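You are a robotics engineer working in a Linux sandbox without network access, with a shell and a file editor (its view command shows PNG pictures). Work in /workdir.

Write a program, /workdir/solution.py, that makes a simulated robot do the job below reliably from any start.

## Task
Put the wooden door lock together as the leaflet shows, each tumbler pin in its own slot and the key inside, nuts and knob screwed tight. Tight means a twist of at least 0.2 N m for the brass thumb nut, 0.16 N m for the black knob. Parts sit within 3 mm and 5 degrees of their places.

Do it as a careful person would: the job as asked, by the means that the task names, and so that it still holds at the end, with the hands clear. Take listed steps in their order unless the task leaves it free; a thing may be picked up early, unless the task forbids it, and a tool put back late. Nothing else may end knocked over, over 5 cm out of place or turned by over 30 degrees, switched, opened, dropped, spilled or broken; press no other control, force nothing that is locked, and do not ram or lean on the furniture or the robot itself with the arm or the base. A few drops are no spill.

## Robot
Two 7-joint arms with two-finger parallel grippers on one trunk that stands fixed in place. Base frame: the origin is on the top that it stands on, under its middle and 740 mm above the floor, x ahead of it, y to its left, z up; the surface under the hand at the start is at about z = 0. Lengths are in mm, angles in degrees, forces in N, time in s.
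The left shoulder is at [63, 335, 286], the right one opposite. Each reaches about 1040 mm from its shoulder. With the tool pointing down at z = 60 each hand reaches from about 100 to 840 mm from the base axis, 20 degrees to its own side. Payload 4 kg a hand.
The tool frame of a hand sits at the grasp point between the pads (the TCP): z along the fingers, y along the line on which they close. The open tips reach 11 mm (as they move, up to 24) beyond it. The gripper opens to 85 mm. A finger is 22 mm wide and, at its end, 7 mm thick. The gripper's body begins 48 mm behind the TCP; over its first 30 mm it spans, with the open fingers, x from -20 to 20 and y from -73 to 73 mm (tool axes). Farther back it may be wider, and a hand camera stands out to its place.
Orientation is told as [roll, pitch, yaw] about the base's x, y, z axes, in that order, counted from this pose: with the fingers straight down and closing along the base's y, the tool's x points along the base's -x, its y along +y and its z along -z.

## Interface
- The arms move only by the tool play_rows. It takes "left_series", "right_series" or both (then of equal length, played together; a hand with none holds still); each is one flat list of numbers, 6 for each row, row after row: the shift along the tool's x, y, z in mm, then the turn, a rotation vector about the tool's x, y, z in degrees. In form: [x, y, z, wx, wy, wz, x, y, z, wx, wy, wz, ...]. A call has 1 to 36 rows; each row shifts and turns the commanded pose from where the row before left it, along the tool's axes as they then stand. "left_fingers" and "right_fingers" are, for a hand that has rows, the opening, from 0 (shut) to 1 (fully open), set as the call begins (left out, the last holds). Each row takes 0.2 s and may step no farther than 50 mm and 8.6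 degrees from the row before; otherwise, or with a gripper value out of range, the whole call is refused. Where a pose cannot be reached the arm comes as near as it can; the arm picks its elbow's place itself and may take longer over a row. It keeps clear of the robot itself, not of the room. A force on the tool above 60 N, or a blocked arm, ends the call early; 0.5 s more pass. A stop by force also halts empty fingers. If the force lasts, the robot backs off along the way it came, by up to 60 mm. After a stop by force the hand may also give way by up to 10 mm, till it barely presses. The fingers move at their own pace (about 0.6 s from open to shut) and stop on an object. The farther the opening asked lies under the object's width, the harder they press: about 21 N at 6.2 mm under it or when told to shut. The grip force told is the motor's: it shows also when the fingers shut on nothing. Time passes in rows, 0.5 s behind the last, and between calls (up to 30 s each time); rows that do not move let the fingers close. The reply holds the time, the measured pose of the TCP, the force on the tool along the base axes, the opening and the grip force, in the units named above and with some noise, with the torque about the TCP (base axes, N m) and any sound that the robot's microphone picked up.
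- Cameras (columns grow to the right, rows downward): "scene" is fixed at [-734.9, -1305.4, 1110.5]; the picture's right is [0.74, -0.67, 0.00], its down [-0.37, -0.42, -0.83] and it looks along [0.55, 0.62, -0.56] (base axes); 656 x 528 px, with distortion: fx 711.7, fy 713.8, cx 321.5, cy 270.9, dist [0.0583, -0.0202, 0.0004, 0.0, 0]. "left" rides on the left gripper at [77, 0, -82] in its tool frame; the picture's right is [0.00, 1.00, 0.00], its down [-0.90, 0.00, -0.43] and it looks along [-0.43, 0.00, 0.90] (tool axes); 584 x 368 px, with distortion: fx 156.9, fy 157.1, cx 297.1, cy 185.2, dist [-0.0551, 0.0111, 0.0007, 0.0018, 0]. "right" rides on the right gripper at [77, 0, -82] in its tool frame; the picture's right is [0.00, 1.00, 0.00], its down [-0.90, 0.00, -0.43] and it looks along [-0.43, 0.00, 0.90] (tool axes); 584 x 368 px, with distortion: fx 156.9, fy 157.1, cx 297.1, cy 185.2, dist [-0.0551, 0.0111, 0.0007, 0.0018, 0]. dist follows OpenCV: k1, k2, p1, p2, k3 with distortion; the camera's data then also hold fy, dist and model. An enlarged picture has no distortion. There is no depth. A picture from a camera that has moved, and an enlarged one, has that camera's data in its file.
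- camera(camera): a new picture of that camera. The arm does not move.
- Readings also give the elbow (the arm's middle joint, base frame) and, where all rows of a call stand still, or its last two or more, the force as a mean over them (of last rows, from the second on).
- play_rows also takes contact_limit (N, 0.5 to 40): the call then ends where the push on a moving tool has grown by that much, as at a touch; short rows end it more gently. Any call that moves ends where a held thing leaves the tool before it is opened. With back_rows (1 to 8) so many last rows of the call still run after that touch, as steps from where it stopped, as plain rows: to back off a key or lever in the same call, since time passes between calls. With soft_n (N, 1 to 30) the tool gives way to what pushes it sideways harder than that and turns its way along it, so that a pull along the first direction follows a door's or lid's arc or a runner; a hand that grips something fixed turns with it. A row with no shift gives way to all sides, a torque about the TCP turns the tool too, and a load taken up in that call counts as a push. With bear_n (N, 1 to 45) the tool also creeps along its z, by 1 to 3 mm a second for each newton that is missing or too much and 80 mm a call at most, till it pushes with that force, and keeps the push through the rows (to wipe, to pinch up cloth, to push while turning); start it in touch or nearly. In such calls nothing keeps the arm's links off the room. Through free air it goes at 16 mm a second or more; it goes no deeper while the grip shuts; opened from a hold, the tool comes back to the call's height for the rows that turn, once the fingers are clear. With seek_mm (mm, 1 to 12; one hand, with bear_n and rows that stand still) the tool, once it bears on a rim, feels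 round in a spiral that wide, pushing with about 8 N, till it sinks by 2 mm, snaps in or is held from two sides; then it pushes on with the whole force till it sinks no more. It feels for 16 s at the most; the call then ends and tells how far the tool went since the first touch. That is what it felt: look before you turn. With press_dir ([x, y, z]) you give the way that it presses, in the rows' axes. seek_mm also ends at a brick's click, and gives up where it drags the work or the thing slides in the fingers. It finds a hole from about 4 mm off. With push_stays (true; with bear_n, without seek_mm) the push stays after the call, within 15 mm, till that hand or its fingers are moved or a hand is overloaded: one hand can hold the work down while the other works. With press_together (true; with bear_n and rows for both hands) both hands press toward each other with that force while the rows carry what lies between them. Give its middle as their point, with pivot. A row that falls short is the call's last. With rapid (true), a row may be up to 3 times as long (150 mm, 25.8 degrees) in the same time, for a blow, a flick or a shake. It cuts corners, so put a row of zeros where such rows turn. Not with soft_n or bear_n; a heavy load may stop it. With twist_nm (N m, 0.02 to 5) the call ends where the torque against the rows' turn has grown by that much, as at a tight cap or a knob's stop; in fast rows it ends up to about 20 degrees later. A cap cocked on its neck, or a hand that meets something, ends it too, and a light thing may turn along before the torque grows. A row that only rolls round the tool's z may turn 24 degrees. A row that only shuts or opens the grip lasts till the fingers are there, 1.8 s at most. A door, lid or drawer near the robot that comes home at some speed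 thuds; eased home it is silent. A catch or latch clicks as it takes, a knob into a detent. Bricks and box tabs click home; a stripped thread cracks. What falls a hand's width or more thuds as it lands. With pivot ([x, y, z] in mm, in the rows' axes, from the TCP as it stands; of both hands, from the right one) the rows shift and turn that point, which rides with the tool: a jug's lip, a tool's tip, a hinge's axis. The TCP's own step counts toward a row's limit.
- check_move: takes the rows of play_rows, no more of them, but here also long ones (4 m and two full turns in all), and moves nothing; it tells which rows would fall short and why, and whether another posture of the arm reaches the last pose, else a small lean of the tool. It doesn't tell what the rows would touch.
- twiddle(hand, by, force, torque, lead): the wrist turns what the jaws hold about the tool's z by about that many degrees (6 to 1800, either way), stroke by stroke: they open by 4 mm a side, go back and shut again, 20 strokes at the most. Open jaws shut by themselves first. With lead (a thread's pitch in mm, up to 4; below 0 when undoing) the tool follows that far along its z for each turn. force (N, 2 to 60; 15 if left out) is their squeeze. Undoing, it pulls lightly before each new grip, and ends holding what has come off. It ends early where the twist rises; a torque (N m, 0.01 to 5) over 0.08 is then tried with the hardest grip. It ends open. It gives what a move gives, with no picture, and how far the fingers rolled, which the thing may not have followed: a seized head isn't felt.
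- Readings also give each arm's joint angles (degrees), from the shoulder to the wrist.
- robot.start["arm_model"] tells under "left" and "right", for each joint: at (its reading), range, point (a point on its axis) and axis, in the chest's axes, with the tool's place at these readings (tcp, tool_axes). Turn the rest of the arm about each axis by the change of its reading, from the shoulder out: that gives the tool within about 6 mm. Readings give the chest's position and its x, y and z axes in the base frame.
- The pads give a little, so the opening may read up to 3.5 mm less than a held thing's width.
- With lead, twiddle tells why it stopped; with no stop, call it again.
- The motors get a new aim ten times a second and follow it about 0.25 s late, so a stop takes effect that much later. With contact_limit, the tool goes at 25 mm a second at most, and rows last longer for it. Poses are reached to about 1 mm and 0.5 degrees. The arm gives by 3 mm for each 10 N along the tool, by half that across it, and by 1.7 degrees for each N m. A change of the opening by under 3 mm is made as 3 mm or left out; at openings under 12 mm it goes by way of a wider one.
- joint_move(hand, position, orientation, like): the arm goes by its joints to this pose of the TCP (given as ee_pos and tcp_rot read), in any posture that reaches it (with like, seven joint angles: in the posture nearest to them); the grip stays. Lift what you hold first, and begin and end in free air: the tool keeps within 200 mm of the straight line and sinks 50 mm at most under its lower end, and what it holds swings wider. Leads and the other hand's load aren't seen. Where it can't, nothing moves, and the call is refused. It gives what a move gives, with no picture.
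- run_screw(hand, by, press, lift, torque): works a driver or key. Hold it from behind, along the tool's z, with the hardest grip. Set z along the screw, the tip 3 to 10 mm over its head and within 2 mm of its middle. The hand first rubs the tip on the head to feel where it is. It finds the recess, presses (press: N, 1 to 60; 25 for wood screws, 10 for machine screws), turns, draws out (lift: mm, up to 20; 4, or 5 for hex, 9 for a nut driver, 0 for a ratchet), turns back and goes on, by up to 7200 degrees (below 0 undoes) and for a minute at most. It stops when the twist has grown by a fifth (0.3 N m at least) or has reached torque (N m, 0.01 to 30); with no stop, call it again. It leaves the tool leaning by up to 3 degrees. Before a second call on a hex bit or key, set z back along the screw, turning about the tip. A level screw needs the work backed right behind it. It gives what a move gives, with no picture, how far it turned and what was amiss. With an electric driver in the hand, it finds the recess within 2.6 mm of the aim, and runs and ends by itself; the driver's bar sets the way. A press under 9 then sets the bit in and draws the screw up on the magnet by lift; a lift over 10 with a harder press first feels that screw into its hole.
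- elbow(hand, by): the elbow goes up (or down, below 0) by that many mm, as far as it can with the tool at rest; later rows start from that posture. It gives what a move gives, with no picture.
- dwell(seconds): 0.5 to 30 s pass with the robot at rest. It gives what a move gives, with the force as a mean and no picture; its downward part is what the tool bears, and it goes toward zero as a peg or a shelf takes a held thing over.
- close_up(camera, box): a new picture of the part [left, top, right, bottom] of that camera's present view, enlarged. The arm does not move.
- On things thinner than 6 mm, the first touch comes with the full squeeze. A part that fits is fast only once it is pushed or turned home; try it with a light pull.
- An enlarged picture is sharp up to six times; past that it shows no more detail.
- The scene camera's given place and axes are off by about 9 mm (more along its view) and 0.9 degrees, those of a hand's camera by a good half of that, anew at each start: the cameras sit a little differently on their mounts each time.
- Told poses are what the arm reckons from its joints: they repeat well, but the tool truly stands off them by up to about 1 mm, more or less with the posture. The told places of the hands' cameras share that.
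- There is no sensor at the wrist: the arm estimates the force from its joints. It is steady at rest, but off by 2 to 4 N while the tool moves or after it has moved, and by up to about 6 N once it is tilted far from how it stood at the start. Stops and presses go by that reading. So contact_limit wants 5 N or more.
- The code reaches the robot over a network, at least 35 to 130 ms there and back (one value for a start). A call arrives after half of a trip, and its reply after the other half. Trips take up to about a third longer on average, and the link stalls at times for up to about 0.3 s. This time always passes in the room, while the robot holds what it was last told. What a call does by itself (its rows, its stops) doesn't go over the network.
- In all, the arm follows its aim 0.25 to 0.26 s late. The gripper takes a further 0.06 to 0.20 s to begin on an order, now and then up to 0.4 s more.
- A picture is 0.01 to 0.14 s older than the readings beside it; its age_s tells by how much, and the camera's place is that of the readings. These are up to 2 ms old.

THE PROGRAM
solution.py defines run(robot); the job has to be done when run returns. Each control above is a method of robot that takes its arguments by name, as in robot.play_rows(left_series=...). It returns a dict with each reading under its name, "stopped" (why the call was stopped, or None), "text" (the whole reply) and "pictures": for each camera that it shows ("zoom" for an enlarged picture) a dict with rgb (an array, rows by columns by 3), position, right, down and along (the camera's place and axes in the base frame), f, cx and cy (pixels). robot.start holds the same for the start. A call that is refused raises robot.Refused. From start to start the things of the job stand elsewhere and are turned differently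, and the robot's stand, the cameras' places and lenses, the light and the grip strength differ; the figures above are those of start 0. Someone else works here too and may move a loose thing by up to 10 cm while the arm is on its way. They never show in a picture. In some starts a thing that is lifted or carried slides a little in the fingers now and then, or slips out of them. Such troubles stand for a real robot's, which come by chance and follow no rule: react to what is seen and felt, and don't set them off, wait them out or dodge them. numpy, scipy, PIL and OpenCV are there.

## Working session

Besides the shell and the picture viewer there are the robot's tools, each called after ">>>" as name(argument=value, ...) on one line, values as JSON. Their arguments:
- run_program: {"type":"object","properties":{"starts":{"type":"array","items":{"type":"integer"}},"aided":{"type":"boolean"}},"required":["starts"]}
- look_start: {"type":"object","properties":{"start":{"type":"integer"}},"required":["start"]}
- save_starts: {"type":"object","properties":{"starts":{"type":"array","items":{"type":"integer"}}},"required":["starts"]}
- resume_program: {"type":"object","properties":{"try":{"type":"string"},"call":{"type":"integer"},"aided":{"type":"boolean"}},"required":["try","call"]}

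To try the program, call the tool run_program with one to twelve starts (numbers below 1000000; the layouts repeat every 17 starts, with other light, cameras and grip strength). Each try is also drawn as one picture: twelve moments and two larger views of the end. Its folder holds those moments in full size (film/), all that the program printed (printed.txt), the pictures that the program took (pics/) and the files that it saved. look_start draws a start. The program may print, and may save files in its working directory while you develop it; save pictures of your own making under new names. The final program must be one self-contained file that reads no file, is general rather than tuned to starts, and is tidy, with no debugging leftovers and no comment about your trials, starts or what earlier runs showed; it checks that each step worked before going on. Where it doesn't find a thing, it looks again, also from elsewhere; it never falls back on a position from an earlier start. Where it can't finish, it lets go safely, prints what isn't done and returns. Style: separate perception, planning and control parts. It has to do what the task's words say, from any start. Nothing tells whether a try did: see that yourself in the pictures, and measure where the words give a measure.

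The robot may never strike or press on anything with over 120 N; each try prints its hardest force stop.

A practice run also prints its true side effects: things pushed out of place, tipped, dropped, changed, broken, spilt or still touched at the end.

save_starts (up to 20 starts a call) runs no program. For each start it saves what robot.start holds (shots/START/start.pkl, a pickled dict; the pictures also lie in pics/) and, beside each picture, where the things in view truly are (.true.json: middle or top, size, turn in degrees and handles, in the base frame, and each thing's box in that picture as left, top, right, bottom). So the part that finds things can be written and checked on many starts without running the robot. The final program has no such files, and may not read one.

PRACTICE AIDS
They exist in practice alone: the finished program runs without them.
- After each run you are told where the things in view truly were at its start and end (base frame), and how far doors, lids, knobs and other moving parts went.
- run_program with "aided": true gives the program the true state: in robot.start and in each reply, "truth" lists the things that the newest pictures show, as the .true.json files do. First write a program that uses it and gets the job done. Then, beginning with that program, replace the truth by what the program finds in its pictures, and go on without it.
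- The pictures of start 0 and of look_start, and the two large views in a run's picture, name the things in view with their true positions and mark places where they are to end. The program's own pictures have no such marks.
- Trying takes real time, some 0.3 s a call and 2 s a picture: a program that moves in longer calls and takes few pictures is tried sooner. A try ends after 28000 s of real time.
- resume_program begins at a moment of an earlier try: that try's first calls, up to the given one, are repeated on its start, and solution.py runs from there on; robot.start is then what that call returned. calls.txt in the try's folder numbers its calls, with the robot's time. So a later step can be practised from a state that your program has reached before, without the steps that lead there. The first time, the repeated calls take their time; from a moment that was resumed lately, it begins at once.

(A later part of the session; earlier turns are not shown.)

```bash
cd /workdir; sed -n 1,420p src/b_perception.py
```

```text
# ======================================================================================
# Perception
# ======================================================================================

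Sighting = namedtuple("Sighting", "pose support")
RESTING = (30, 30, 0.7, 0.3, 0.3, 30)
UNMOVED = (0.7, 1, 0.3, 0.3, 0.3, 0.5)
SLID = (3, 1, 1.5, 0.4, 4, 0.6)
FIXED = (2, 2, 0.7, 0.15, 0.15, 0.4)
THREADED = (0.7, 0.7, 3, 0.2, 0.2, 0.2)
UNBOUND = (30, 30, 30, 10, 10, 30)
BEYOND_DOUBT, CLEAR, SURE, LIKELY, FAINT = 0.85, 0.76, 0.6, 0.45, 0.2


class Lens:
    """A pinhole camera's inner data, with OpenCV's distortion where it is told."""

    def __init__(self, data):
        self.focal = np.array([data["f"], data.get("fy", data["f"])], float)
        self.centre = np.array([data["cx"], data["cy"]], float)
        self.dist = data.get("dist")
        self.size = np.array(data["rgb"].shape[1::-1])

    def project(self, local):
        flat = local[..., :2] / np.maximum(local[..., 2:], 1.0)
        if self.dist is not None:
            k1, k2, p1, p2, k3 = self.dist
            x, y = flat[..., 0], flat[..., 1]
            r2 = x * x + y * y
            bulge = 1 + r2 * (k1 + r2 * (k2 + r2 * k3))
            flat = np.stack([x * bulge + 2 * p1 * x * y + p2 * (r2 + 2 * x * x),
                             y * bulge + p1 * (r2 + 2 * y * y) + 2 * p2 * x * y], -1)
        return self.centre + self.focal * flat


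def told_eye(data):
    """The camera's pose as a picture's data tell it."""
    eye = shift(*data["position"])
    eye[:3, :3] = Rotation.from_matrix(np.array([data["right"], data["down"], data["along"]]).T).as_matrix()
    return eye


class Camera:
    """A hand's camera: its full view's lens and its place on the tool, as told and as measured."""

    def __init__(self, data, tool):
        self.lens = Lens(data)
        self.told_mount = inv(tool) @ told_eye(data)
        self.mount = self.told_mount

    def box_around(self, tool, points):
        """The part of the full view that holds the points, with the view's own proportions."""
        pixels = self.lens.project(carry(inv(tool @ self.mount), points))
        low, high = (np.clip(edge, 0, self.lens.size) for edge in (pixels.min(0), pixels.max(0)))
        size = self.lens.size * np.clip(((high - low + 6) / self.lens.size).max(), 1 / 6, 1)
        corner = np.clip((low + high - size) / 2, 0, self.lens.size - size)
        return [int(round(v)) for v in (*corner, *(corner + size))]


class View:
    """What a hand's camera has in sight with the tool at a pose and the fingers so far open."""

    def __init__(self, camera, tool, opening):
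        self.camera, self.lens, self.tool, self.hand = camera, camera.lens, tool, hand_outline(round(opening))
        self.opening = opening  #DBG

    @property
    def eye(self):
        return self.tool @ self.camera.mount

    def project(self, points):
        return self.lens.project(carry(inv(self.eye), points))

    def scale(self, point):
        """Pixels to the millimetre at this point."""
        return self.lens.focal[0] / max(carry(inv(self.eye), point)[2], 30.0)

    def shows(self, points, covers=()):
        """Which points lie in the frame, hidden neither by the hand nor by the (shape, pose) covers."""
        local = carry(inv(self.eye), points)
        pixels = self.lens.project(local)
        shown = (local[:, 2] > 20) & (pixels > 3).all(1) & (pixels < self.lens.size - 4).all(1)
        for shape, pose in ((self.hand, self.tool), *covers):
            back = inv(pose)
            shown[shown] = ~shape.hides(carry(back, place_of(self.eye)), carry(back, points[shown]))
        return shown


class Picture(View):
    """A picture of such a view. Its own data give the tool's turn more finely than the readings do."""

    def __init__(self, data, camera, tool_place, opening):
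        super().__init__(camera, told_eye(data) @ inv(camera.told_mount), opening)
        self.tool[:3, 3] = tool_place
        self.lens, self.rgb = Lens(data), data["rgb"]
        self.tone = cv2.GaussianBlur(16 * np.sqrt(self.rgb.astype(np.float32) + 10), (0, 0), 0.7)


def sample(image, pixels, how=cv2.INTER_LINEAR):
    """An image's values at a table of pixel positions."""
    pixels = pixels.astype(np.float32)
    return cv2.remap(image, pixels[..., 0], pixels[..., 1], how, borderMode=cv2.BORDER_REPLICATE)


def match_edges(shape, pose, picture, reach, covers, frame):
    """Seek each visible edge of a shape within `reach` to either side of where it should be.

    For each edge point this gives how far off an edge was found (mm), how strong that is, how that
    offset changes with a twist of the shape in `frame`, and the size of a pixel there."""
    points, directions = shape.edges_from(carry(inv(pose), place_of(picture.eye)))
    points, directions = carry(pose, points), directions @ pose[:3, :3].T
    shown = picture.shows(points, covers)
    for cover, cover_pose in covers:
        shown[shown] = cover.distance(carry(inv(cover_pose), points[shown])) > 1.5
    points, directions = points[shown], directions[shown]
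    pixels = picture.project(points)
    slopes = np.stack([picture.project(points + 0.1 * axis) - pixels for axis in (X, Y, Z)], 2) / 0.1
    along = np.einsum("nij,nj->ni", slopes, directions)
    clear = norm(along, axis=1) > 0.3 * norm(slopes, axis=(1, 2)) / np.sqrt(2)
    if clear.sum() < 4:
        return np.zeros((0, 9))
    points, pixels, slopes, along = points[clear], pixels[clear], slopes[clear], along[clear]
    along /= norm(along, axis=1, keepdims=True)
    across = along[:, ::-1] * (1, -1)
    pull = np.einsum("ni,nij->nj", across, slopes)
    scale = norm(pull, axis=1)
    limit = np.maximum(reach * scale, 1.6)
    steps = np.arange(-np.ceil(limit.max()) - 1.5, np.ceil(limit.max()) + 1.6, 0.5)
    line = pixels[:, None] + steps[:, None] * across[:, None]
    profile = sum(sample(picture.tone, line + k * along[:, None], cv2.INTER_CUBIC) for k in (-1.5, 0, 1.5)) / 3
    rise = norm(profile[:, 2:] - profile[:, :-2], axis=2)
    before, here, after, steps = rise[:, :-2], rise[:, 1:-1], rise[:, 2:], steps[2:-2]
    peak = (here >= before) & (here > after) & (np.abs(steps) <= limit[:, None])
    merit = peak * np.minimum(here, 25) * np.exp(-(steps / limit[:, None]) ** 2)
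    best = np.arange(len(points)), merit.argmax(1)
    bend = np.minimum(before[best] - 2 * here[best] + after[best], -1e-6)
    offset = steps[best[1]] + 0.25 * np.clip((before[best] - after[best]) / bend, -1, 1)
    pull = pull / scale[:, None] @ frame[:3, :3]
    turn = np.radians(np.cross(carry(inv(frame), points), pull))
    return np.c_[offset / scale, here[best] * peak[best], 1 / scale, pull, turn]


def fit(shape, guess, pictures, spread, reaches=(3, 2, 1, 0.6), covers=(), frame=None):
    """Move a shape from a guessed pose till its edges lie on those of the pictures.

    `spread` tells how far the guess may be off along and about the axes of `frame`. The support
    is the share of the shape's visible edges that the pictures then show."""
    frame = guess if frame is None else frame
    prior, twist, pose = np.diag(1 / np.square(spread, dtype=float)), np.zeros(6), guess
    for reach in (*reaches, reaches[-1]):
        found = np.concatenate([match_edges(shape, pose, p, reach, covers, frame) for p in pictures])
        if len(found) < 12:
            return Sighting(guess, 0.0)
        offset, strength, pixel, slopes = found[:, 0], found[:, 1], found[:, 2], found[:, 3:]
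        noise = np.maximum(0.15, 0.4 * pixel)
        trust = np.clip((strength - 1.5) / 8, 0, 1) / (2 * noise) ** 2
        step = np.zeros(6)
        for width in (0.6, 0.4, 0.25, 0.25):
            weight = trust / (1 + ((offset - slopes @ step) / np.maximum(noise, width * reach)) ** 2) ** 2
            normal = slopes.T * weight
            step = np.linalg.solve(normal @ slopes + prior, normal @ offset - prior @ twist)
        twist += step
        pose = frame @ from_twist(twist) @ inv(frame) @ guess
        close = np.abs(offset - slopes @ step) < np.maximum(0.45, 0.8 * pixel)
    return Sighting(pose, support_of(close * np.clip((strength - 1.5) / 3, 0, 1), slopes[:, :3]))


def support_of(shown, normals):
    """How well edges bear a pose out: from the share that is shown, over all and in the weakest direction."""
    share, slack = shown.mean(), 3 * np.eye(3)
    weakest = eigh(normals.T * shown @ normals + share * slack, normals.T @ normals + slack, eigvals_only=True)[0]
    return float(np.sqrt(share * max(weakest, 0)))


def best_of(sightings):
    return max(filter(None, sightings), key=lambda sighting: sighting.support, default=Sighting(None, 0.0))


def distinct(sightings, mm, degrees):
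    """Of sightings in order of support, those that are worth a closer look and don't repeat a better one."""
    kept = []
    for seen in sightings:
        if seen.support > FAINT and not any(alike(seen.pose, other.pose, mm, degrees) for other in kept):
            kept.append(seen)
    return kept


def colour_of(tone):
    """Log brightness, red over green and green over blue."""
    red, green, blue = np.moveaxis(2 * np.log(np.maximum(tone, 1.0)), -1, 0)
    return np.stack([green, red - green, green - blue], -1)


def tint_misfit(colour, tint):
    """How far a colour, counted from the bench's, is from a tint; 1 is the rim of what is usual."""
    return np.abs((colour - tint[0]) / tint[1]).max(-1)


def top_edges(shape, rest):
    """The upper edges of a shape at rest: their heights, and their places and outward normals as complex numbers."""
    up = rest[2, :3]
    points, directions = shape.edges_from(1e5 * up)
    top = (np.abs(directions @ up) < 0.8) & (shape.distance(points + 3 * up) > 0.2)
    keep = np.flatnonzero(top)[::max(1, top.sum() // 70)]
    points, directions = carry(rest, points[keep]), directions[keep] @ rest[:3, :3].T
    spots, normals = points @ (1, 1j, 0), np.exp(1j * np.angle(directions @ (1j, -1, 0)))
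    return points[:, 2], spots, np.where(((spots - spots.mean()) / normals).real < 0, -normals, normals)


class PlanView:
    """Pictures redrawn from straight above on a grid, for any height of the things in them."""

    def __init__(self, pictures, frame, low, high, cell, covers=()):
        self.pictures, self.frame, self.covers = pictures, frame, list(covers)
        self.low, self.cell = np.asarray(low, float), cell
        axes = [np.arange(a, b, cell) for a, b in zip(low, high)]
        self.size = tuple(len(axis) for axis in axes)
        self.places = carry(frame, grid(*axes, [0.0]))
        self.layers, self.bench = {}, {}
        for picture in pictures:
            bare = self.places[::7][picture.shows(self.places[::7], covers)]
            if len(bare) > 20:
                self.bench[picture] = np.median(colour_of(sample(picture.tone, picture.project(bare)[None, :30000])[0]), 0)

    def layer(self, height):
        """The edges, as complex numbers with twice their normal's angle, and the colours at a height."""
        if height not in self.layers:
            points = self.places + height * Z
            edges, colours = np.zeros(self.size, np.complex64), np.zeros((*self.size, 3), np.float32)
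            total = np.full(self.size, 1e-9, np.float32)
            for picture, bench in self.bench.items():
                shown = cv2.erode(picture.shows(points, self.covers).reshape(self.size).astype(np.uint8), np.ones((3, 3)))
                if not shown.any():
                    continue
                blur = 0.4 * self.cell * picture.scale(points[shown.ravel() > 0].mean(0))
                tone = sample(cv2.GaussianBlur(picture.tone, (0, 0), blur), picture.project(points).reshape(*self.size, 2))
                dx, dy = (cv2.Scharr(tone, -1, j, 1 - j) / 32 for j in (0, 1))
                edge = ((dx + 1j * dy) ** 2).sum(2) / ((dx * dx + dy * dy).sum(2) + 60)
                ray = points - place_of(picture.eye)
                weight = shown * (np.abs(ray[:, 2]) / norm(ray, axis=1)).reshape(self.size) ** 8
                edges, total = edges + weight * edge, total + weight
                colours = colours + weight[..., None] * (colour_of(tone) - bench)
            self.layers[height] = ((edges / total).astype(np.complex64), colours / total[..., None], total > 2e-9)
        return self.layers[height]

    def search(self, shape, rest, count, allowed, turns=360):
        """The likeliest poses of a shape that lies as in `rest`, but turned, and shifted to an allowed cell.

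        Its four sides are scored apart, so that one strong edge counts for less than a faint outline."""
        heights, spots, normals = top_edges(shape, rest)
        heights, level = np.unique(np.round(heights / 3) * 3, return_inverse=True)
        sides = np.round(np.angle(normals) / (np.pi / 2)) % 4 == np.arange(4)[:, None]
        sizes, reach = np.maximum(sides.sum(1), 1), np.abs(spots).max() / self.cell
        pad = int(reach) + 2
        stack = np.pad([self.layer(height)[0] for height in heights], ((0, 0), (pad, pad), (pad, pad)))
        rows, columns = np.nonzero(allowed)
        starts = (rows + pad) * stack.shape[2] + columns + pad
        yaws = np.arange(0, max(turns, 1), 360 / np.ceil(4 * reach if turns else 1))
        scores = np.zeros((len(yaws), len(starts)), np.float32)
        for score, turn in zip(scores, np.exp(1j * np.radians(yaws))):
            at = np.round(spots * turn / self.cell)
            offsets = ((level * stack.shape[1] + at.real) * stack.shape[2] + at.imag).astype(int)
            weights = (sides / sizes[:, None] * np.conj(normals * turn) ** 2).astype(np.complex64)
            means = np.einsum("ij,jk->ik", weights, stack.take(offsets[:, None] + starts)).real
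            score[:] = np.exp(np.average(np.log(np.maximum(means, 0) + 0.02), 0, np.sqrt(sizes)))
        leads = []
        while len(leads) < count and scores.size and scores.max() > 0.035:
            yaw, cell = np.unravel_index(scores.argmax(), scores.shape)
            place = self.low + self.cell * np.array([rows[cell], columns[cell]])
            leads.append(Sighting(self.frame @ shift(*place) @ spin(Z, yaws[yaw]) @ rest, scores.max()))
            near = np.hypot(rows - rows[cell], columns - columns[cell]) * self.cell < max(10, shape.radius / 8)
            scores[np.ix_(np.abs(wrap(yaws - yaws[yaw])) < 20, near)] = 0
        return leads


class Relief:
    """Where a kind of part may be around a place, from pictures taken at several stands.

    Space is cut into cells. A cell's evidence is high where the stands agree on a surface that no known
    thing accounts for, and where they all see the part's colour in front of another one.
    Poses come in bulk here, as arrays of rotations and of the places of the part's middle."""

    LEVEL = 30.0
    QUARTER_TURNS = np.float32(Rotation.create_group("O").as_matrix())

    def __init__(self, kind, stands, place, half, known):
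        plans = [PlanView(pictures, shift(*place[:2]), (-half, -half), (half, half), 2.0) for pictures in stands]
        self.shape, self.eyes = kind.shape, [place_of(pictures[0].eye) for pictures in stands]
        self.layers = [plan.layer(self.LEVEL) for plan in plans]
        self.low, self.cell = np.r_[place[:2] - half, -6.0], np.array([2.0, 2.0, 3.0])
        self.size = np.array([*plans[0].size, 40])
        axes = [low + cell * np.arange(size) for low, cell, size in zip(self.low, self.cell, self.size)]
        tints = [self.tints(kind, plan, eye, known) for plan, eye in zip(plans, self.eyes)]
        votes = np.stack([sum(self.seen_at(height, *pair) for pair in zip(self.eyes, tints)) for height in axes[2]], 2)
        tinted, stark = (votes[..., i] / (votes[..., 2] + 0.25) for i in (0, 1))
        match, gap = np.stack([self.agreement(height) for height in axes[2]], 2), self.gaps(axes, known)
        foremost = np.clip(1 - (match.max(2, keepdims=True) - match) / 0.25, 0, 1)
        weight = np.clip(gap / 6 - 0.2, 0.1, 1) * foremost * (0.3 + 0.7 * tinted ** 2)
        evidence = match * np.where(match > 0, weight, 0.3) + 0.7 * stark ** 3 * (gap > 0)
        self.evidence = gaussian_filter(np.pad(evidence[1:-1, 1:-1, 1:-1], 1), 1.0)
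        self.filled = np.float32((gap < -2.5) | (axes[2] == axes[2][-1]))
        self.edges = {blur: [(1 + blur) * np.pad(gaussian_filter(edges, blur)[1:-1, 1:-1], 1)
                             for edges, _, _ in self.layers] for blur in (0.5, 1.5)}

    def tints(self, kind, plan, eye, known):
        """Maps for one stand: of the kind's tint, of that tint where it differs from what is behind, and of sight."""
        _, colours, shown = plan.layer(self.LEVEL)
        ground = eye + (plan.places + self.LEVEL * Z - eye) * eye[2] / (eye[2] - self.LEVEL)
        things = [(piece, pose) for shape, pose in known for piece in ((PLATE, CASE) if shape is LOCK else (shape,))]
        things.sort(key=lambda thing: carry(thing[1], thing[0].corners)[:, 2].min())
        behind, oddness = np.zeros(len(ground), int), np.zeros(shown.shape)
        for number, (shape, pose) in enumerate(things, 1):
            behind[shape.hides(carry(inv(pose), eye), carry(inv(pose), ground))] = number
        for number in np.unique(behind[shown.ravel()]):
            area = shown & (behind.reshape(shown.shape) == number)
            low, high = np.percentile(colours[area], (15, 85), axis=0)
            oddness[area] = tint_misfit(colours[area], ((low + high) / 2, (high - low) / 2 + (0.08, 0.02, 0.02)))
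        tinted = np.clip(1.8 - tint_misfit(colours, kind.tint), 0, 1) * shown
        return np.stack([tinted, tinted * np.clip(oddness - 0.8, 0, 1), shown], 2)

    def seen_at(self, height, eye, image):
        """A stand's map redrawn as though all that it shows were at this height."""
        scale = (eye[2] - self.LEVEL) / (eye[2] - height)
        warp = np.c_[scale * np.eye(2), (1 - scale) * ((eye - self.low) / self.cell)[1::-1]]
        return cv2.warpAffine(np.float32(image), warp, image.shape[1::-1], flags=cv2.INTER_LINEAR | cv2.WARP_INVERSE_MAP)

    def gaps(self, axes, known):
        """How far each cell is from the bench and from the known things close to it."""
        gap = np.tile(np.float32(axes[2]), (*self.size[:2], 1))
        for shape, pose in known:
            corners = carry(pose, shape.corners)
            block = tuple(slice(*np.searchsorted(axis, (ends.min() - 8, ends.max() + 8))) for axis, ends in zip(axes, corners.T))
            cells = grid(*(axis[span] for axis, span in zip(axes, block)))
            gap[block] = np.minimum(gap[block], shape.distance(carry(inv(pose), cells)).reshape(gap[block].shape))
        return gap

    def agreement(self, height):
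        """How alike the stands' pictures are in their detail, when all they show is taken to be at this height."""
        def nearby(image):
            return cv2.GaussianBlur(image.sum(2), (0, 0), 1.3)

        details = []
        for eye, (_, colours, shown) in zip(self.eyes, self.layers):
            colours, shown = self.seen_at(height, eye, colours), self.seen_at(height, eye, shown)
            details.append((colours - cv2.GaussianBlur(colours, (0, 0), 1.5), cv2.erode(shown, np.ones((7, 7)))))
        pairs = [(2 * nearby(a * b) / (nearby(a * a + b * b) + 3e-4) - 0.3, shown_a * shown_b)
                 for (a, shown_a), (b, shown_b) in itertools.combinations(details, 2)]
        return sum(match * shown for match, shown in pairs) / (1 + sum(shown for _, shown in pairs))

    def bulk(self, turns, places):
        """How much evidence lies on the part's upper faces, less its share that is sunk into known things."""
        points, normals = self.shape.facets
        cells = (turns @ points + np.float32(places - self.low)[..., None]) / np.float32(self.cell[:, None]) + 0.5
        cells = np.ravel_multi_index(tuple(np.int32(cells).swapaxes(0, 1)), self.size, "clip")
        upward = np.maximum(turns[:, 2] @ normals, 0)
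        return (upward * self.evidence.take(cells) - 0.3 * self.filled.take(cells)).mean(1)

    def outline(self, turns, places, blur):
        """How well the part's edges lie on those that each stand shows."""
        (sides, dashes), scores = self.shape.aspects, []
        for eye, edges in zip(self.eyes, self.edges[blur]):
            rays = np.float32(places - eye)
            rays = turns @ dashes[(np.einsum("ni,nij->nj", -rays, turns) @ sides).argmax(1)] + rays[..., None]
            flat = rays[:, :2] / rays[:, 2:] * np.float32((self.LEVEL - eye[2]) / self.cell[0])
            starts, ends = np.split(flat, 2, axis=2)
            cells = np.int32(starts + np.float32((eye - self.low) / self.cell + 0.5)[:2, None])
            found = edges.take(np.ravel_multi_index(tuple(cells.swapaxes(0, 1)), edges.shape, "clip"))
            x, y = (ends - starts).swapaxes(0, 1)
            scores.append(((found.real * (y * y - x * x) - 2 * found.imag * x * y) / (x * x + y * y + 1e-6)).mean(1))
        return np.mean(scores, 0)

    def scores(self, turns, places, blur=None):
        """The poses' worth: by their bulk alone, or with their outlines against edges that are so much blurred."""
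        lots = [(turns[i:i + 1500], places[i:i + 1500]) for i in range(0, len(turns), 1500)]
        bulk = np.concatenate([self.bulk(*lot) for lot in lots])
        if blur is None:
            return bulk
        return np.maximum(bulk, 1e-4) ** 0.35 * np.concatenate([self.outline(*lot, blur) for lot in lots])

    def scattered(self, count):
        """Chance poses that each lay an upper face of the part on some evidence."""
        points, normals = self.shape.facets
        turns = np.float32(Rotation.random(3 * count).as_matrix())
        turns = turns[np.ptp(turns[:, 2] @ self.shape.corners.T, axis=1) < 115][:count]
        odds = np.maximum(gaussian_filter(self.evidence, (3, 3, 0)), 1e-9).ravel().astype(float) ** 3
        cells = np.transpose(np.unravel_index(RANDOM.choice(len(odds), len(turns), p=odds / odds.sum()), self.size))
        upper = (RANDOM.random((len(turns), points.shape[1])) * (turns[:, 2] @ normals > 0.4)).argmax(1)
        return turns, self.low + self.cell * cells - np.einsum("nij,jn->ni", turns, points[:, upper])

    def bettered(self, turns, places, step, blur, leaps):
        """For each pose, the best of it and eleven variants about a step away, and its score.

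        With leaps, some variants are rolled, flipped or slid lengthwise."""
        half, count = (self.shape.high - self.shape.low) / 2, len(turns)
        lengthwise, levers = np.eye(3)[half.argmax()], np.sqrt(half @ half - half ** 2)
        changes = RANDOM.normal(size=(count, 12, 6)) * (RANDOM.random((count, 12, 6)) < 0.45)
        changes *= step * np.r_[np.sqrt(half / half.min()), 1 / levers]
        changes[:, 0] = 0
        if leaps:
            changes[:, 1:3, 3:] = lengthwise * RANDOM.uniform(-np.pi, np.pi, (count, 2, 1))
            changes[:, 3, 3:] = np.pi * np.eye(3)[RANDOM.integers(3, size=count)]
            changes[:, 4:6] = np.r_[lengthwise, 0, 0, 0] * RANDOM.normal(size=(count, 2, 1)) * half.max() / 4
        changes, turns = changes.reshape(-1, 6), turns.repeat(12, 0)
        places = places.repeat(12, 0) + np.einsum("nij,nj->ni", turns, changes[:, :3])
        turns = turns @ np.float32(Rotation.from_rotvec(changes[:, 3:]).as_matrix())
        scores = self.scores(turns, places, blur)
        best = 12 * np.arange(count) + scores.reshape(-1, 12).argmax(1)
        return turns[best], places[best], scores[best]

    def search(self, count):
        """The likeliest poses: chance poses, bettered step by step, and at last the best ones turned every way up."""
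        turns, places = map(np.concatenate, zip(*(self.scattered(10000) for _ in range(5))))
        scores = self.scores(turns, places)
        stages = [(step, None, False) for step in np.geomspace(8, 4, 5)]
        stages += [(step, 1.5 if step > 1.8 else 0.5, True) for step in np.geomspace(4, 1, 30)]
        for stage, size in zip(stages, np.geomspace(1500, 150, len(stages))):
            kept = spread_out(places, scores, int(size))
            turns, places, scores = self.bettered(turns[kept], places[kept], *stage)
```

```bash
cd /workdir; sed -n 421,660p src/b_perception.py
```

```text
        best = np.argsort(-scores)[:12]
        turns = np.r_[turns, (turns[best, None] @ self.QUARTER_TURNS).reshape(-1, 3, 3)]
        places = np.r_[places, places[best].repeat(len(self.QUARTER_TURNS), 0)]
        for step in np.geomspace(3, 0.7, 20):
            turns, places, scores = self.bettered(turns, places, step, 1.5 if step > 1.8 else 0.5, False)
        leads = []
        for i in np.argsort(-scores):
            pose = from_twist(np.r_[places[i], Rotation.from_matrix(turns[i]).as_rotvec(degrees=True)])
            pose = pose @ shift(*-self.shape.middle)
            if len(leads) < count and not any(same_lie(self.shape, pose, lead) for lead in leads):
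                leads.append(pose)
        return leads


def spread_out(places, scores, count):
    """The indices of the best scores, where each counts for less the more better ones lie close to it."""
    squares = np.int32(places[:, :2] / 25 + RANDOM.random(2)) @ (1000, 1)
    order = np.lexsort((-scores, squares))
    rivals = np.arange(len(order)) - np.searchsorted(squares[order], squares[order])
    return order[np.argsort(-scores[order] / (12 + rivals))[:count]]


def same_lie(shape, a, b):
    """Whether two poses put a shape in about the same place. A round one may be turned about its axis."""
    if len(shape.boxes):
        return alike(a, b, 5, 12)
    return norm(place_of(a) - place_of(b)) < 5 and a[:3, 2] @ b[:3, 2] > 0.98


def bench_colour(plans):
    return np.median([colour for plan in plans for colour in plan.bench.values()], 0)


def tint_match(kind, pose, picture, bench):
    """1 if a part at this pose has its kind's colour in the picture, down to 0 if it has not."""
    pixels = picture.project(carry(pose, kind.shape.core))
    colour = np.median(colour_of(sample(picture.tone, pixels[None])[0]), 0) - bench
    return float(np.clip(1.8 - tint_misfit(colour, kind.tint), 0, 1))


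def judge(kind, guess, plan, covers):
    """A part fitted to the nearest pictures of a plan; a wrong colour lessens its support."""
    core = carry(guess, kind.shape.core)
    shares = {picture: picture.shows(core, covers).mean() for picture in plan.bench}
    pictures = [picture for picture, share in shares.items() if share > max(0.3, 0.7 * max(shares.values()))]
    pictures = sorted(pictures, key=lambda picture: -picture.scale(place_of(guess)))[:3]
    if not pictures:
        return None
    spread = RESTING if on_bench(kind, guess) else UNBOUND
    sightings = [fit(kind.shape, guess, [picture], spread, (4, 2, 1, 0.6), covers, shift(*core.mean(0)))
                 for picture in pictures]
    support = np.mean(sorted(sighting.support for sighting in sightings)[-2:])
    match = max(tint_match(kind, seen.pose, picture, plan.bench[picture]) for seen, picture in zip(sightings, pictures))
    return Sighting(best_of(sightings).pose, support * match)


def find_parts(kind, plan, others, rests, count):
    """Sightings of a kind of part that lies on the bench as one of the rests, clear of the other things, the best first."""
    found = []
    for rest in rests:
        core = carry(rest, kind.shape.core)
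        heights = core[np.hypot(*core[:, :2].T) < 9][:, 2]
        _, colours, shown = plan.layer(np.round((heights.max() + 2.5) / 3) * 3)
        allowed = cv2.dilate((shown & (tint_misfit(colours, kind.tint) < 1.3)).astype(np.uint8), np.ones((3, 3))) > 0
        places = plan.places[allowed.ravel()] + heights.mean() * Z
        allowed[allowed] = np.min([shape.distance(carry(inv(pose), places)) for shape, pose in others], 0) > 3
        turns = 360 if lean(rest) > 45 else 0 if kind.turns == ROUND else 360 / len(kind.turns)
        for guess, _ in plan.search(kind.shape, rest, count, allowed, turns):
            seen = judge(kind, guess, plan, plan.covers + others)
            if seen and abs(gap_to(kind, seen.pose, others)) < 7:
                found.append(seen)
                if seen.support > BEYOND_DOUBT:
                    break
    return sorted(found, key=lambda sighting: -sighting.support)


def find_anyhow(kind, stands, place, half, covers, leads=()):
    """Sightings from several stands of a part that may lie any way up and on anything, the best first."""
    pictures = list(itertools.chain(*stands))
    guesses = [*leads, *Relief(kind, stands, place, half, covers).search(24)]
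    found = [sight_jointly(kind, guess, pictures, covers) for guess in guesses]
    return sorted(found, key=lambda sighting: -sighting.support)


def sight_jointly(kind, guess, pictures, covers):
    """A part fitted to all the pictures that show it. It counts for less if it seems to float, and not if it is sunk."""
    core = carry(guess, kind.shape.core)
    pictures = [picture for picture in pictures if picture.shows(core, covers).mean() > 0.15]
    if not pictures:
        return Sighting(guess, 0.0)
    pose, support = fit(kind.shape, guess, pictures, UNBOUND, (3, 1.5, 0.7), covers, shift(*core.mean(0)))
    return Sighting(pose, support * np.interp(gap_to(kind, pose, covers), (-6, -3, 3, 6), (0, 1, 1, 0.9)))


def gap_to(kind, pose, things):
    """How far a part at this pose is from touching the bench or one of the things; below zero if it is sunk in."""
    points = carry(pose, kind.shape.skin)
    return min(points[:, 2].min(), *(shape.distance(carry(inv(at), points)).min() for shape, at in things))


def on_bench(kind, pose):
    """Whether a part at this pose lies on the bench in one of its ways to rest."""
    return any(frame[2, 2] > 0.998 and abs(frame[2, 3]) < 2.5 for frame in pose @ inv(kind.rests))


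def fallen(kind, pose):
    """The pose of a part that has come down from this pose into its nearest way to rest."""
    rest = max(kind.rests, key=lambda rest: rest[2, :3] @ pose[2, :3])
    return levelled(pose @ inv(rest)) @ rest


def settled(kind, pose):
    """The pose, made exact if the part lies on the bench in one of its ways to rest."""
    if kind.turns == ROUND and lean(pose) > 25:
        pose = pose @ spin(Z, np.degrees(np.arctan2(-pose[2, 1], -pose[2, 0])))
    return fallen(kind, pose) if on_bench(kind, pose) else pose


def sight_loose(kind, guess, picture, covers):
    """A part near a guessed pose: at the same height and slant, or else tipped a little."""
    middle = shift(*carry(guess, kind.shape.core).mean(0))
    best = resting = fit(kind.shape, guess, [picture], RESTING, (6, 3, 1.5, 0.7), covers, middle)
    swing = min(22.0, 900 / kind.shape.radius / 2)
    for roll, pitch in grid((0, -swing, swing), (0, -swing, swing)):
        if best.support > (CLEAR if best is resting else 0.9):
            break
        start = middle @ spin((roll, pitch, 0), 1.0) @ inv(middle) @ guess
        seen = fit(kind.shape, start, [picture], UNBOUND, (8, 5, 3, 1.5, 0.7), covers, middle)
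        if seen.support > max(best.support, resting.support + 0.12) and abs(gap_to(kind, seen.pose, covers)) < 3.5:
            best = seen
    return best


def in_seat(error):
    """Whether a part that is this far from its seat counts as being in it."""
    return alike(UPRIGHT, error, 2.6, 3.5)


def in_place(seat, pose, lock):
    """Whether a part at this pose fills a seat that has no thread."""
    return not seat.thread and in_seat(seat_error(seat.kind, pose, lock @ seat.pose))


def on_stud(seat, pose, lock):
    """Whether a part at this pose is on the thread of this seat."""
    error = seat_error(seat.kind, pose, lock @ seat.pose)
    depth = seat.rim - seat.pose[2, 3]
    return bool(seat.thread) and error[2, 3] < depth - 2 and alike(UPRIGHT, lifted(error, -error[2, 3]), 8, 12)


def seat_error(kind, pose, goal):
    """A part's pose in its seat's frame, with the turn taken out that leaves it looking the same."""
    error = inv(goal) @ pose
    turns = [-heading(error)] if kind.turns == ROUND else kind.turns
    return max((error @ spin(Z, turn) for turn in turns), key=np.trace)


def surroundings(shape, pose, margin=12.0):
    """The corners of a box round a part."""
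    return carry(pose, grid(*zip(shape.low - margin, shape.high + margin)))


def sight_seated(seat, goal, picture, covers):
    """A part in its seat, whose pose is `goal`, or on its way down the thread."""
    best = fit(seat.kind.shape, goal, [picture], FIXED, (3, 2, 1, 0.6), covers)
    for height in (0, 3, 6) if seat.thread else ():
        seen = fit(seat.kind.shape, lifted(goal, height), [picture], THREADED, (3, 2, 1, 0.6), covers)
        best = seen if height == 0 or seen.support > best.support + 0.05 else best
    return best


def sight_held(kind, guess, pictures, covers):
    """A part between the fingers, where it may have slid or swung from the guessed pose."""
    pads = pictures[0].tool @ shift(0, 0, 18)
    best = fit(kind.shape, guess, pictures, UNMOVED, (1.5, 0.8, 0.5), covers, pads)
    for x, z, swing in grid((0, -4, 4), (0, 4), (0, -6, 6)):
        if best.support > 0.93 or (best.support > 0.8 and (x or z or swing)):
            break
        start = pads @ shift(x, 0, z) @ spin(Y, swing) @ inv(pads) @ guess
        slid = fit(kind.shape, start, pictures, SLID, (3, 1.5, 0.8, 0.5), covers, pads)
        best = slid if slid.support > best.support + 0.06 else best
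    return best


def find_lock(pictures):
    """The best sighting of the lock's base within the arms' reach."""
    plan = PlanView(pictures, np.eye(4), (100, -700), (900, 700), 5.0)
    guesses = [lead.pose for lead in plan.search(LOCK, np.eye(4), 10, plan.layer(30.0)[2])]
    guesses += [guess @ spin(Z, 180) for guess in guesses[:4]]
    return best_of(fit(LOCK, guess, pictures, (30, 30, 6, 0.5, 0.5, 30), (8, 5, 3, 2)) for guess in guesses)


def find_leaflet(pictures, lock):
    """The pose of the leaflet's face: a pale sheet that stands behind the lock. None if there is none."""
    rim = [(x, 0, 0, 1) for x in spaced(-200, 200, 25)]
    rim += [(210 * side, y, -side, 0) for side in (1, -1) for y in spaced(10, 160, 15)]
    rim = np.array(rim, float)
    pairs = np.stack([np.c_[rim[:, :2] + way * 7 * rim[:, 2:], np.zeros(len(rim))] for way in (1, -1)])
    places = grid(np.arange(-400, 401, 8.0), np.arange(130, 420, 6.0), [0.0]) @ lock[:3, :3].T
    best, best_score = None, 0.2 * len(rim)
    for yaw in range(-14, 15, 2):
        face = lock @ spin(Z, yaw) @ LEAFLET_LEAN
        score = np.zeros(len(places))
        for picture in pictures:
            pixels = picture.project(places[:, None] + carry(face, pairs.reshape(-1, 3)))
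            inside, outside = np.split(sample(picture.tone.min(2), pixels), 2, axis=1)
            framed = np.logical_and(*np.split(((pixels > 0) & (pixels < picture.lens.size)).all(2), 2, axis=1))
            score += (framed * np.clip((inside - outside) / 40, -1, 1)).sum(1) / len(pictures)
        if score.max() > best_score:
            best, best_score = shift(*places[score.argmax()]) @ face, score.max()
    return best


def sight_leaflet(guess, pictures):
    """The leaflet's face more exactly, near a guessed pose."""
    seen = fit(SHEET, guess, pictures, (30, 30, 2, 1, 0.3, 10), (14, 8, 4, 2, 1), frame=guess @ inv(LEAFLET_LEAN))
    return levelled(seen.pose) @ LEAFLET_LEAN if seen.support > LIKELY else guess


def solve_mount(camera, views):
    """The camera's place on the tool and the lock's pose that best explain (picture, lock as seen) pairs."""
    marks = grid([-130, 0, 130], [-80, 0, 80], [15, 50])
    seen = [carry(inv(picture.eye) @ lock, marks) for picture, lock in views]
    first = views[0][1]
    level = shift(*first[:2, 3]) @ spin(Z, heading(first))
    spread = np.array([6, 6, 6, 0.7, 0.7, 0.7, 30, 30, 0.2, 0.03, 0.03, 10])

    def unpack(values):
        return camera.told_mount @ from_twist(values[:6]), level @ from_twist(values[6:])

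    def misfits(values):
        mount, lock = unpack(values)
        local = [carry(inv(picture.tool @ mount) @ lock, marks) for picture, _ in views]
        return np.array([a[:, :2] - b[:, :2] * a[:, 2:] / b[:, 2:] for a, b in zip(local, seen)])

    return unpack(least_squares(lambda v: np.r_[misfits(v).ravel(), v / spread], np.zeros(12), x_scale=spread).x)
```

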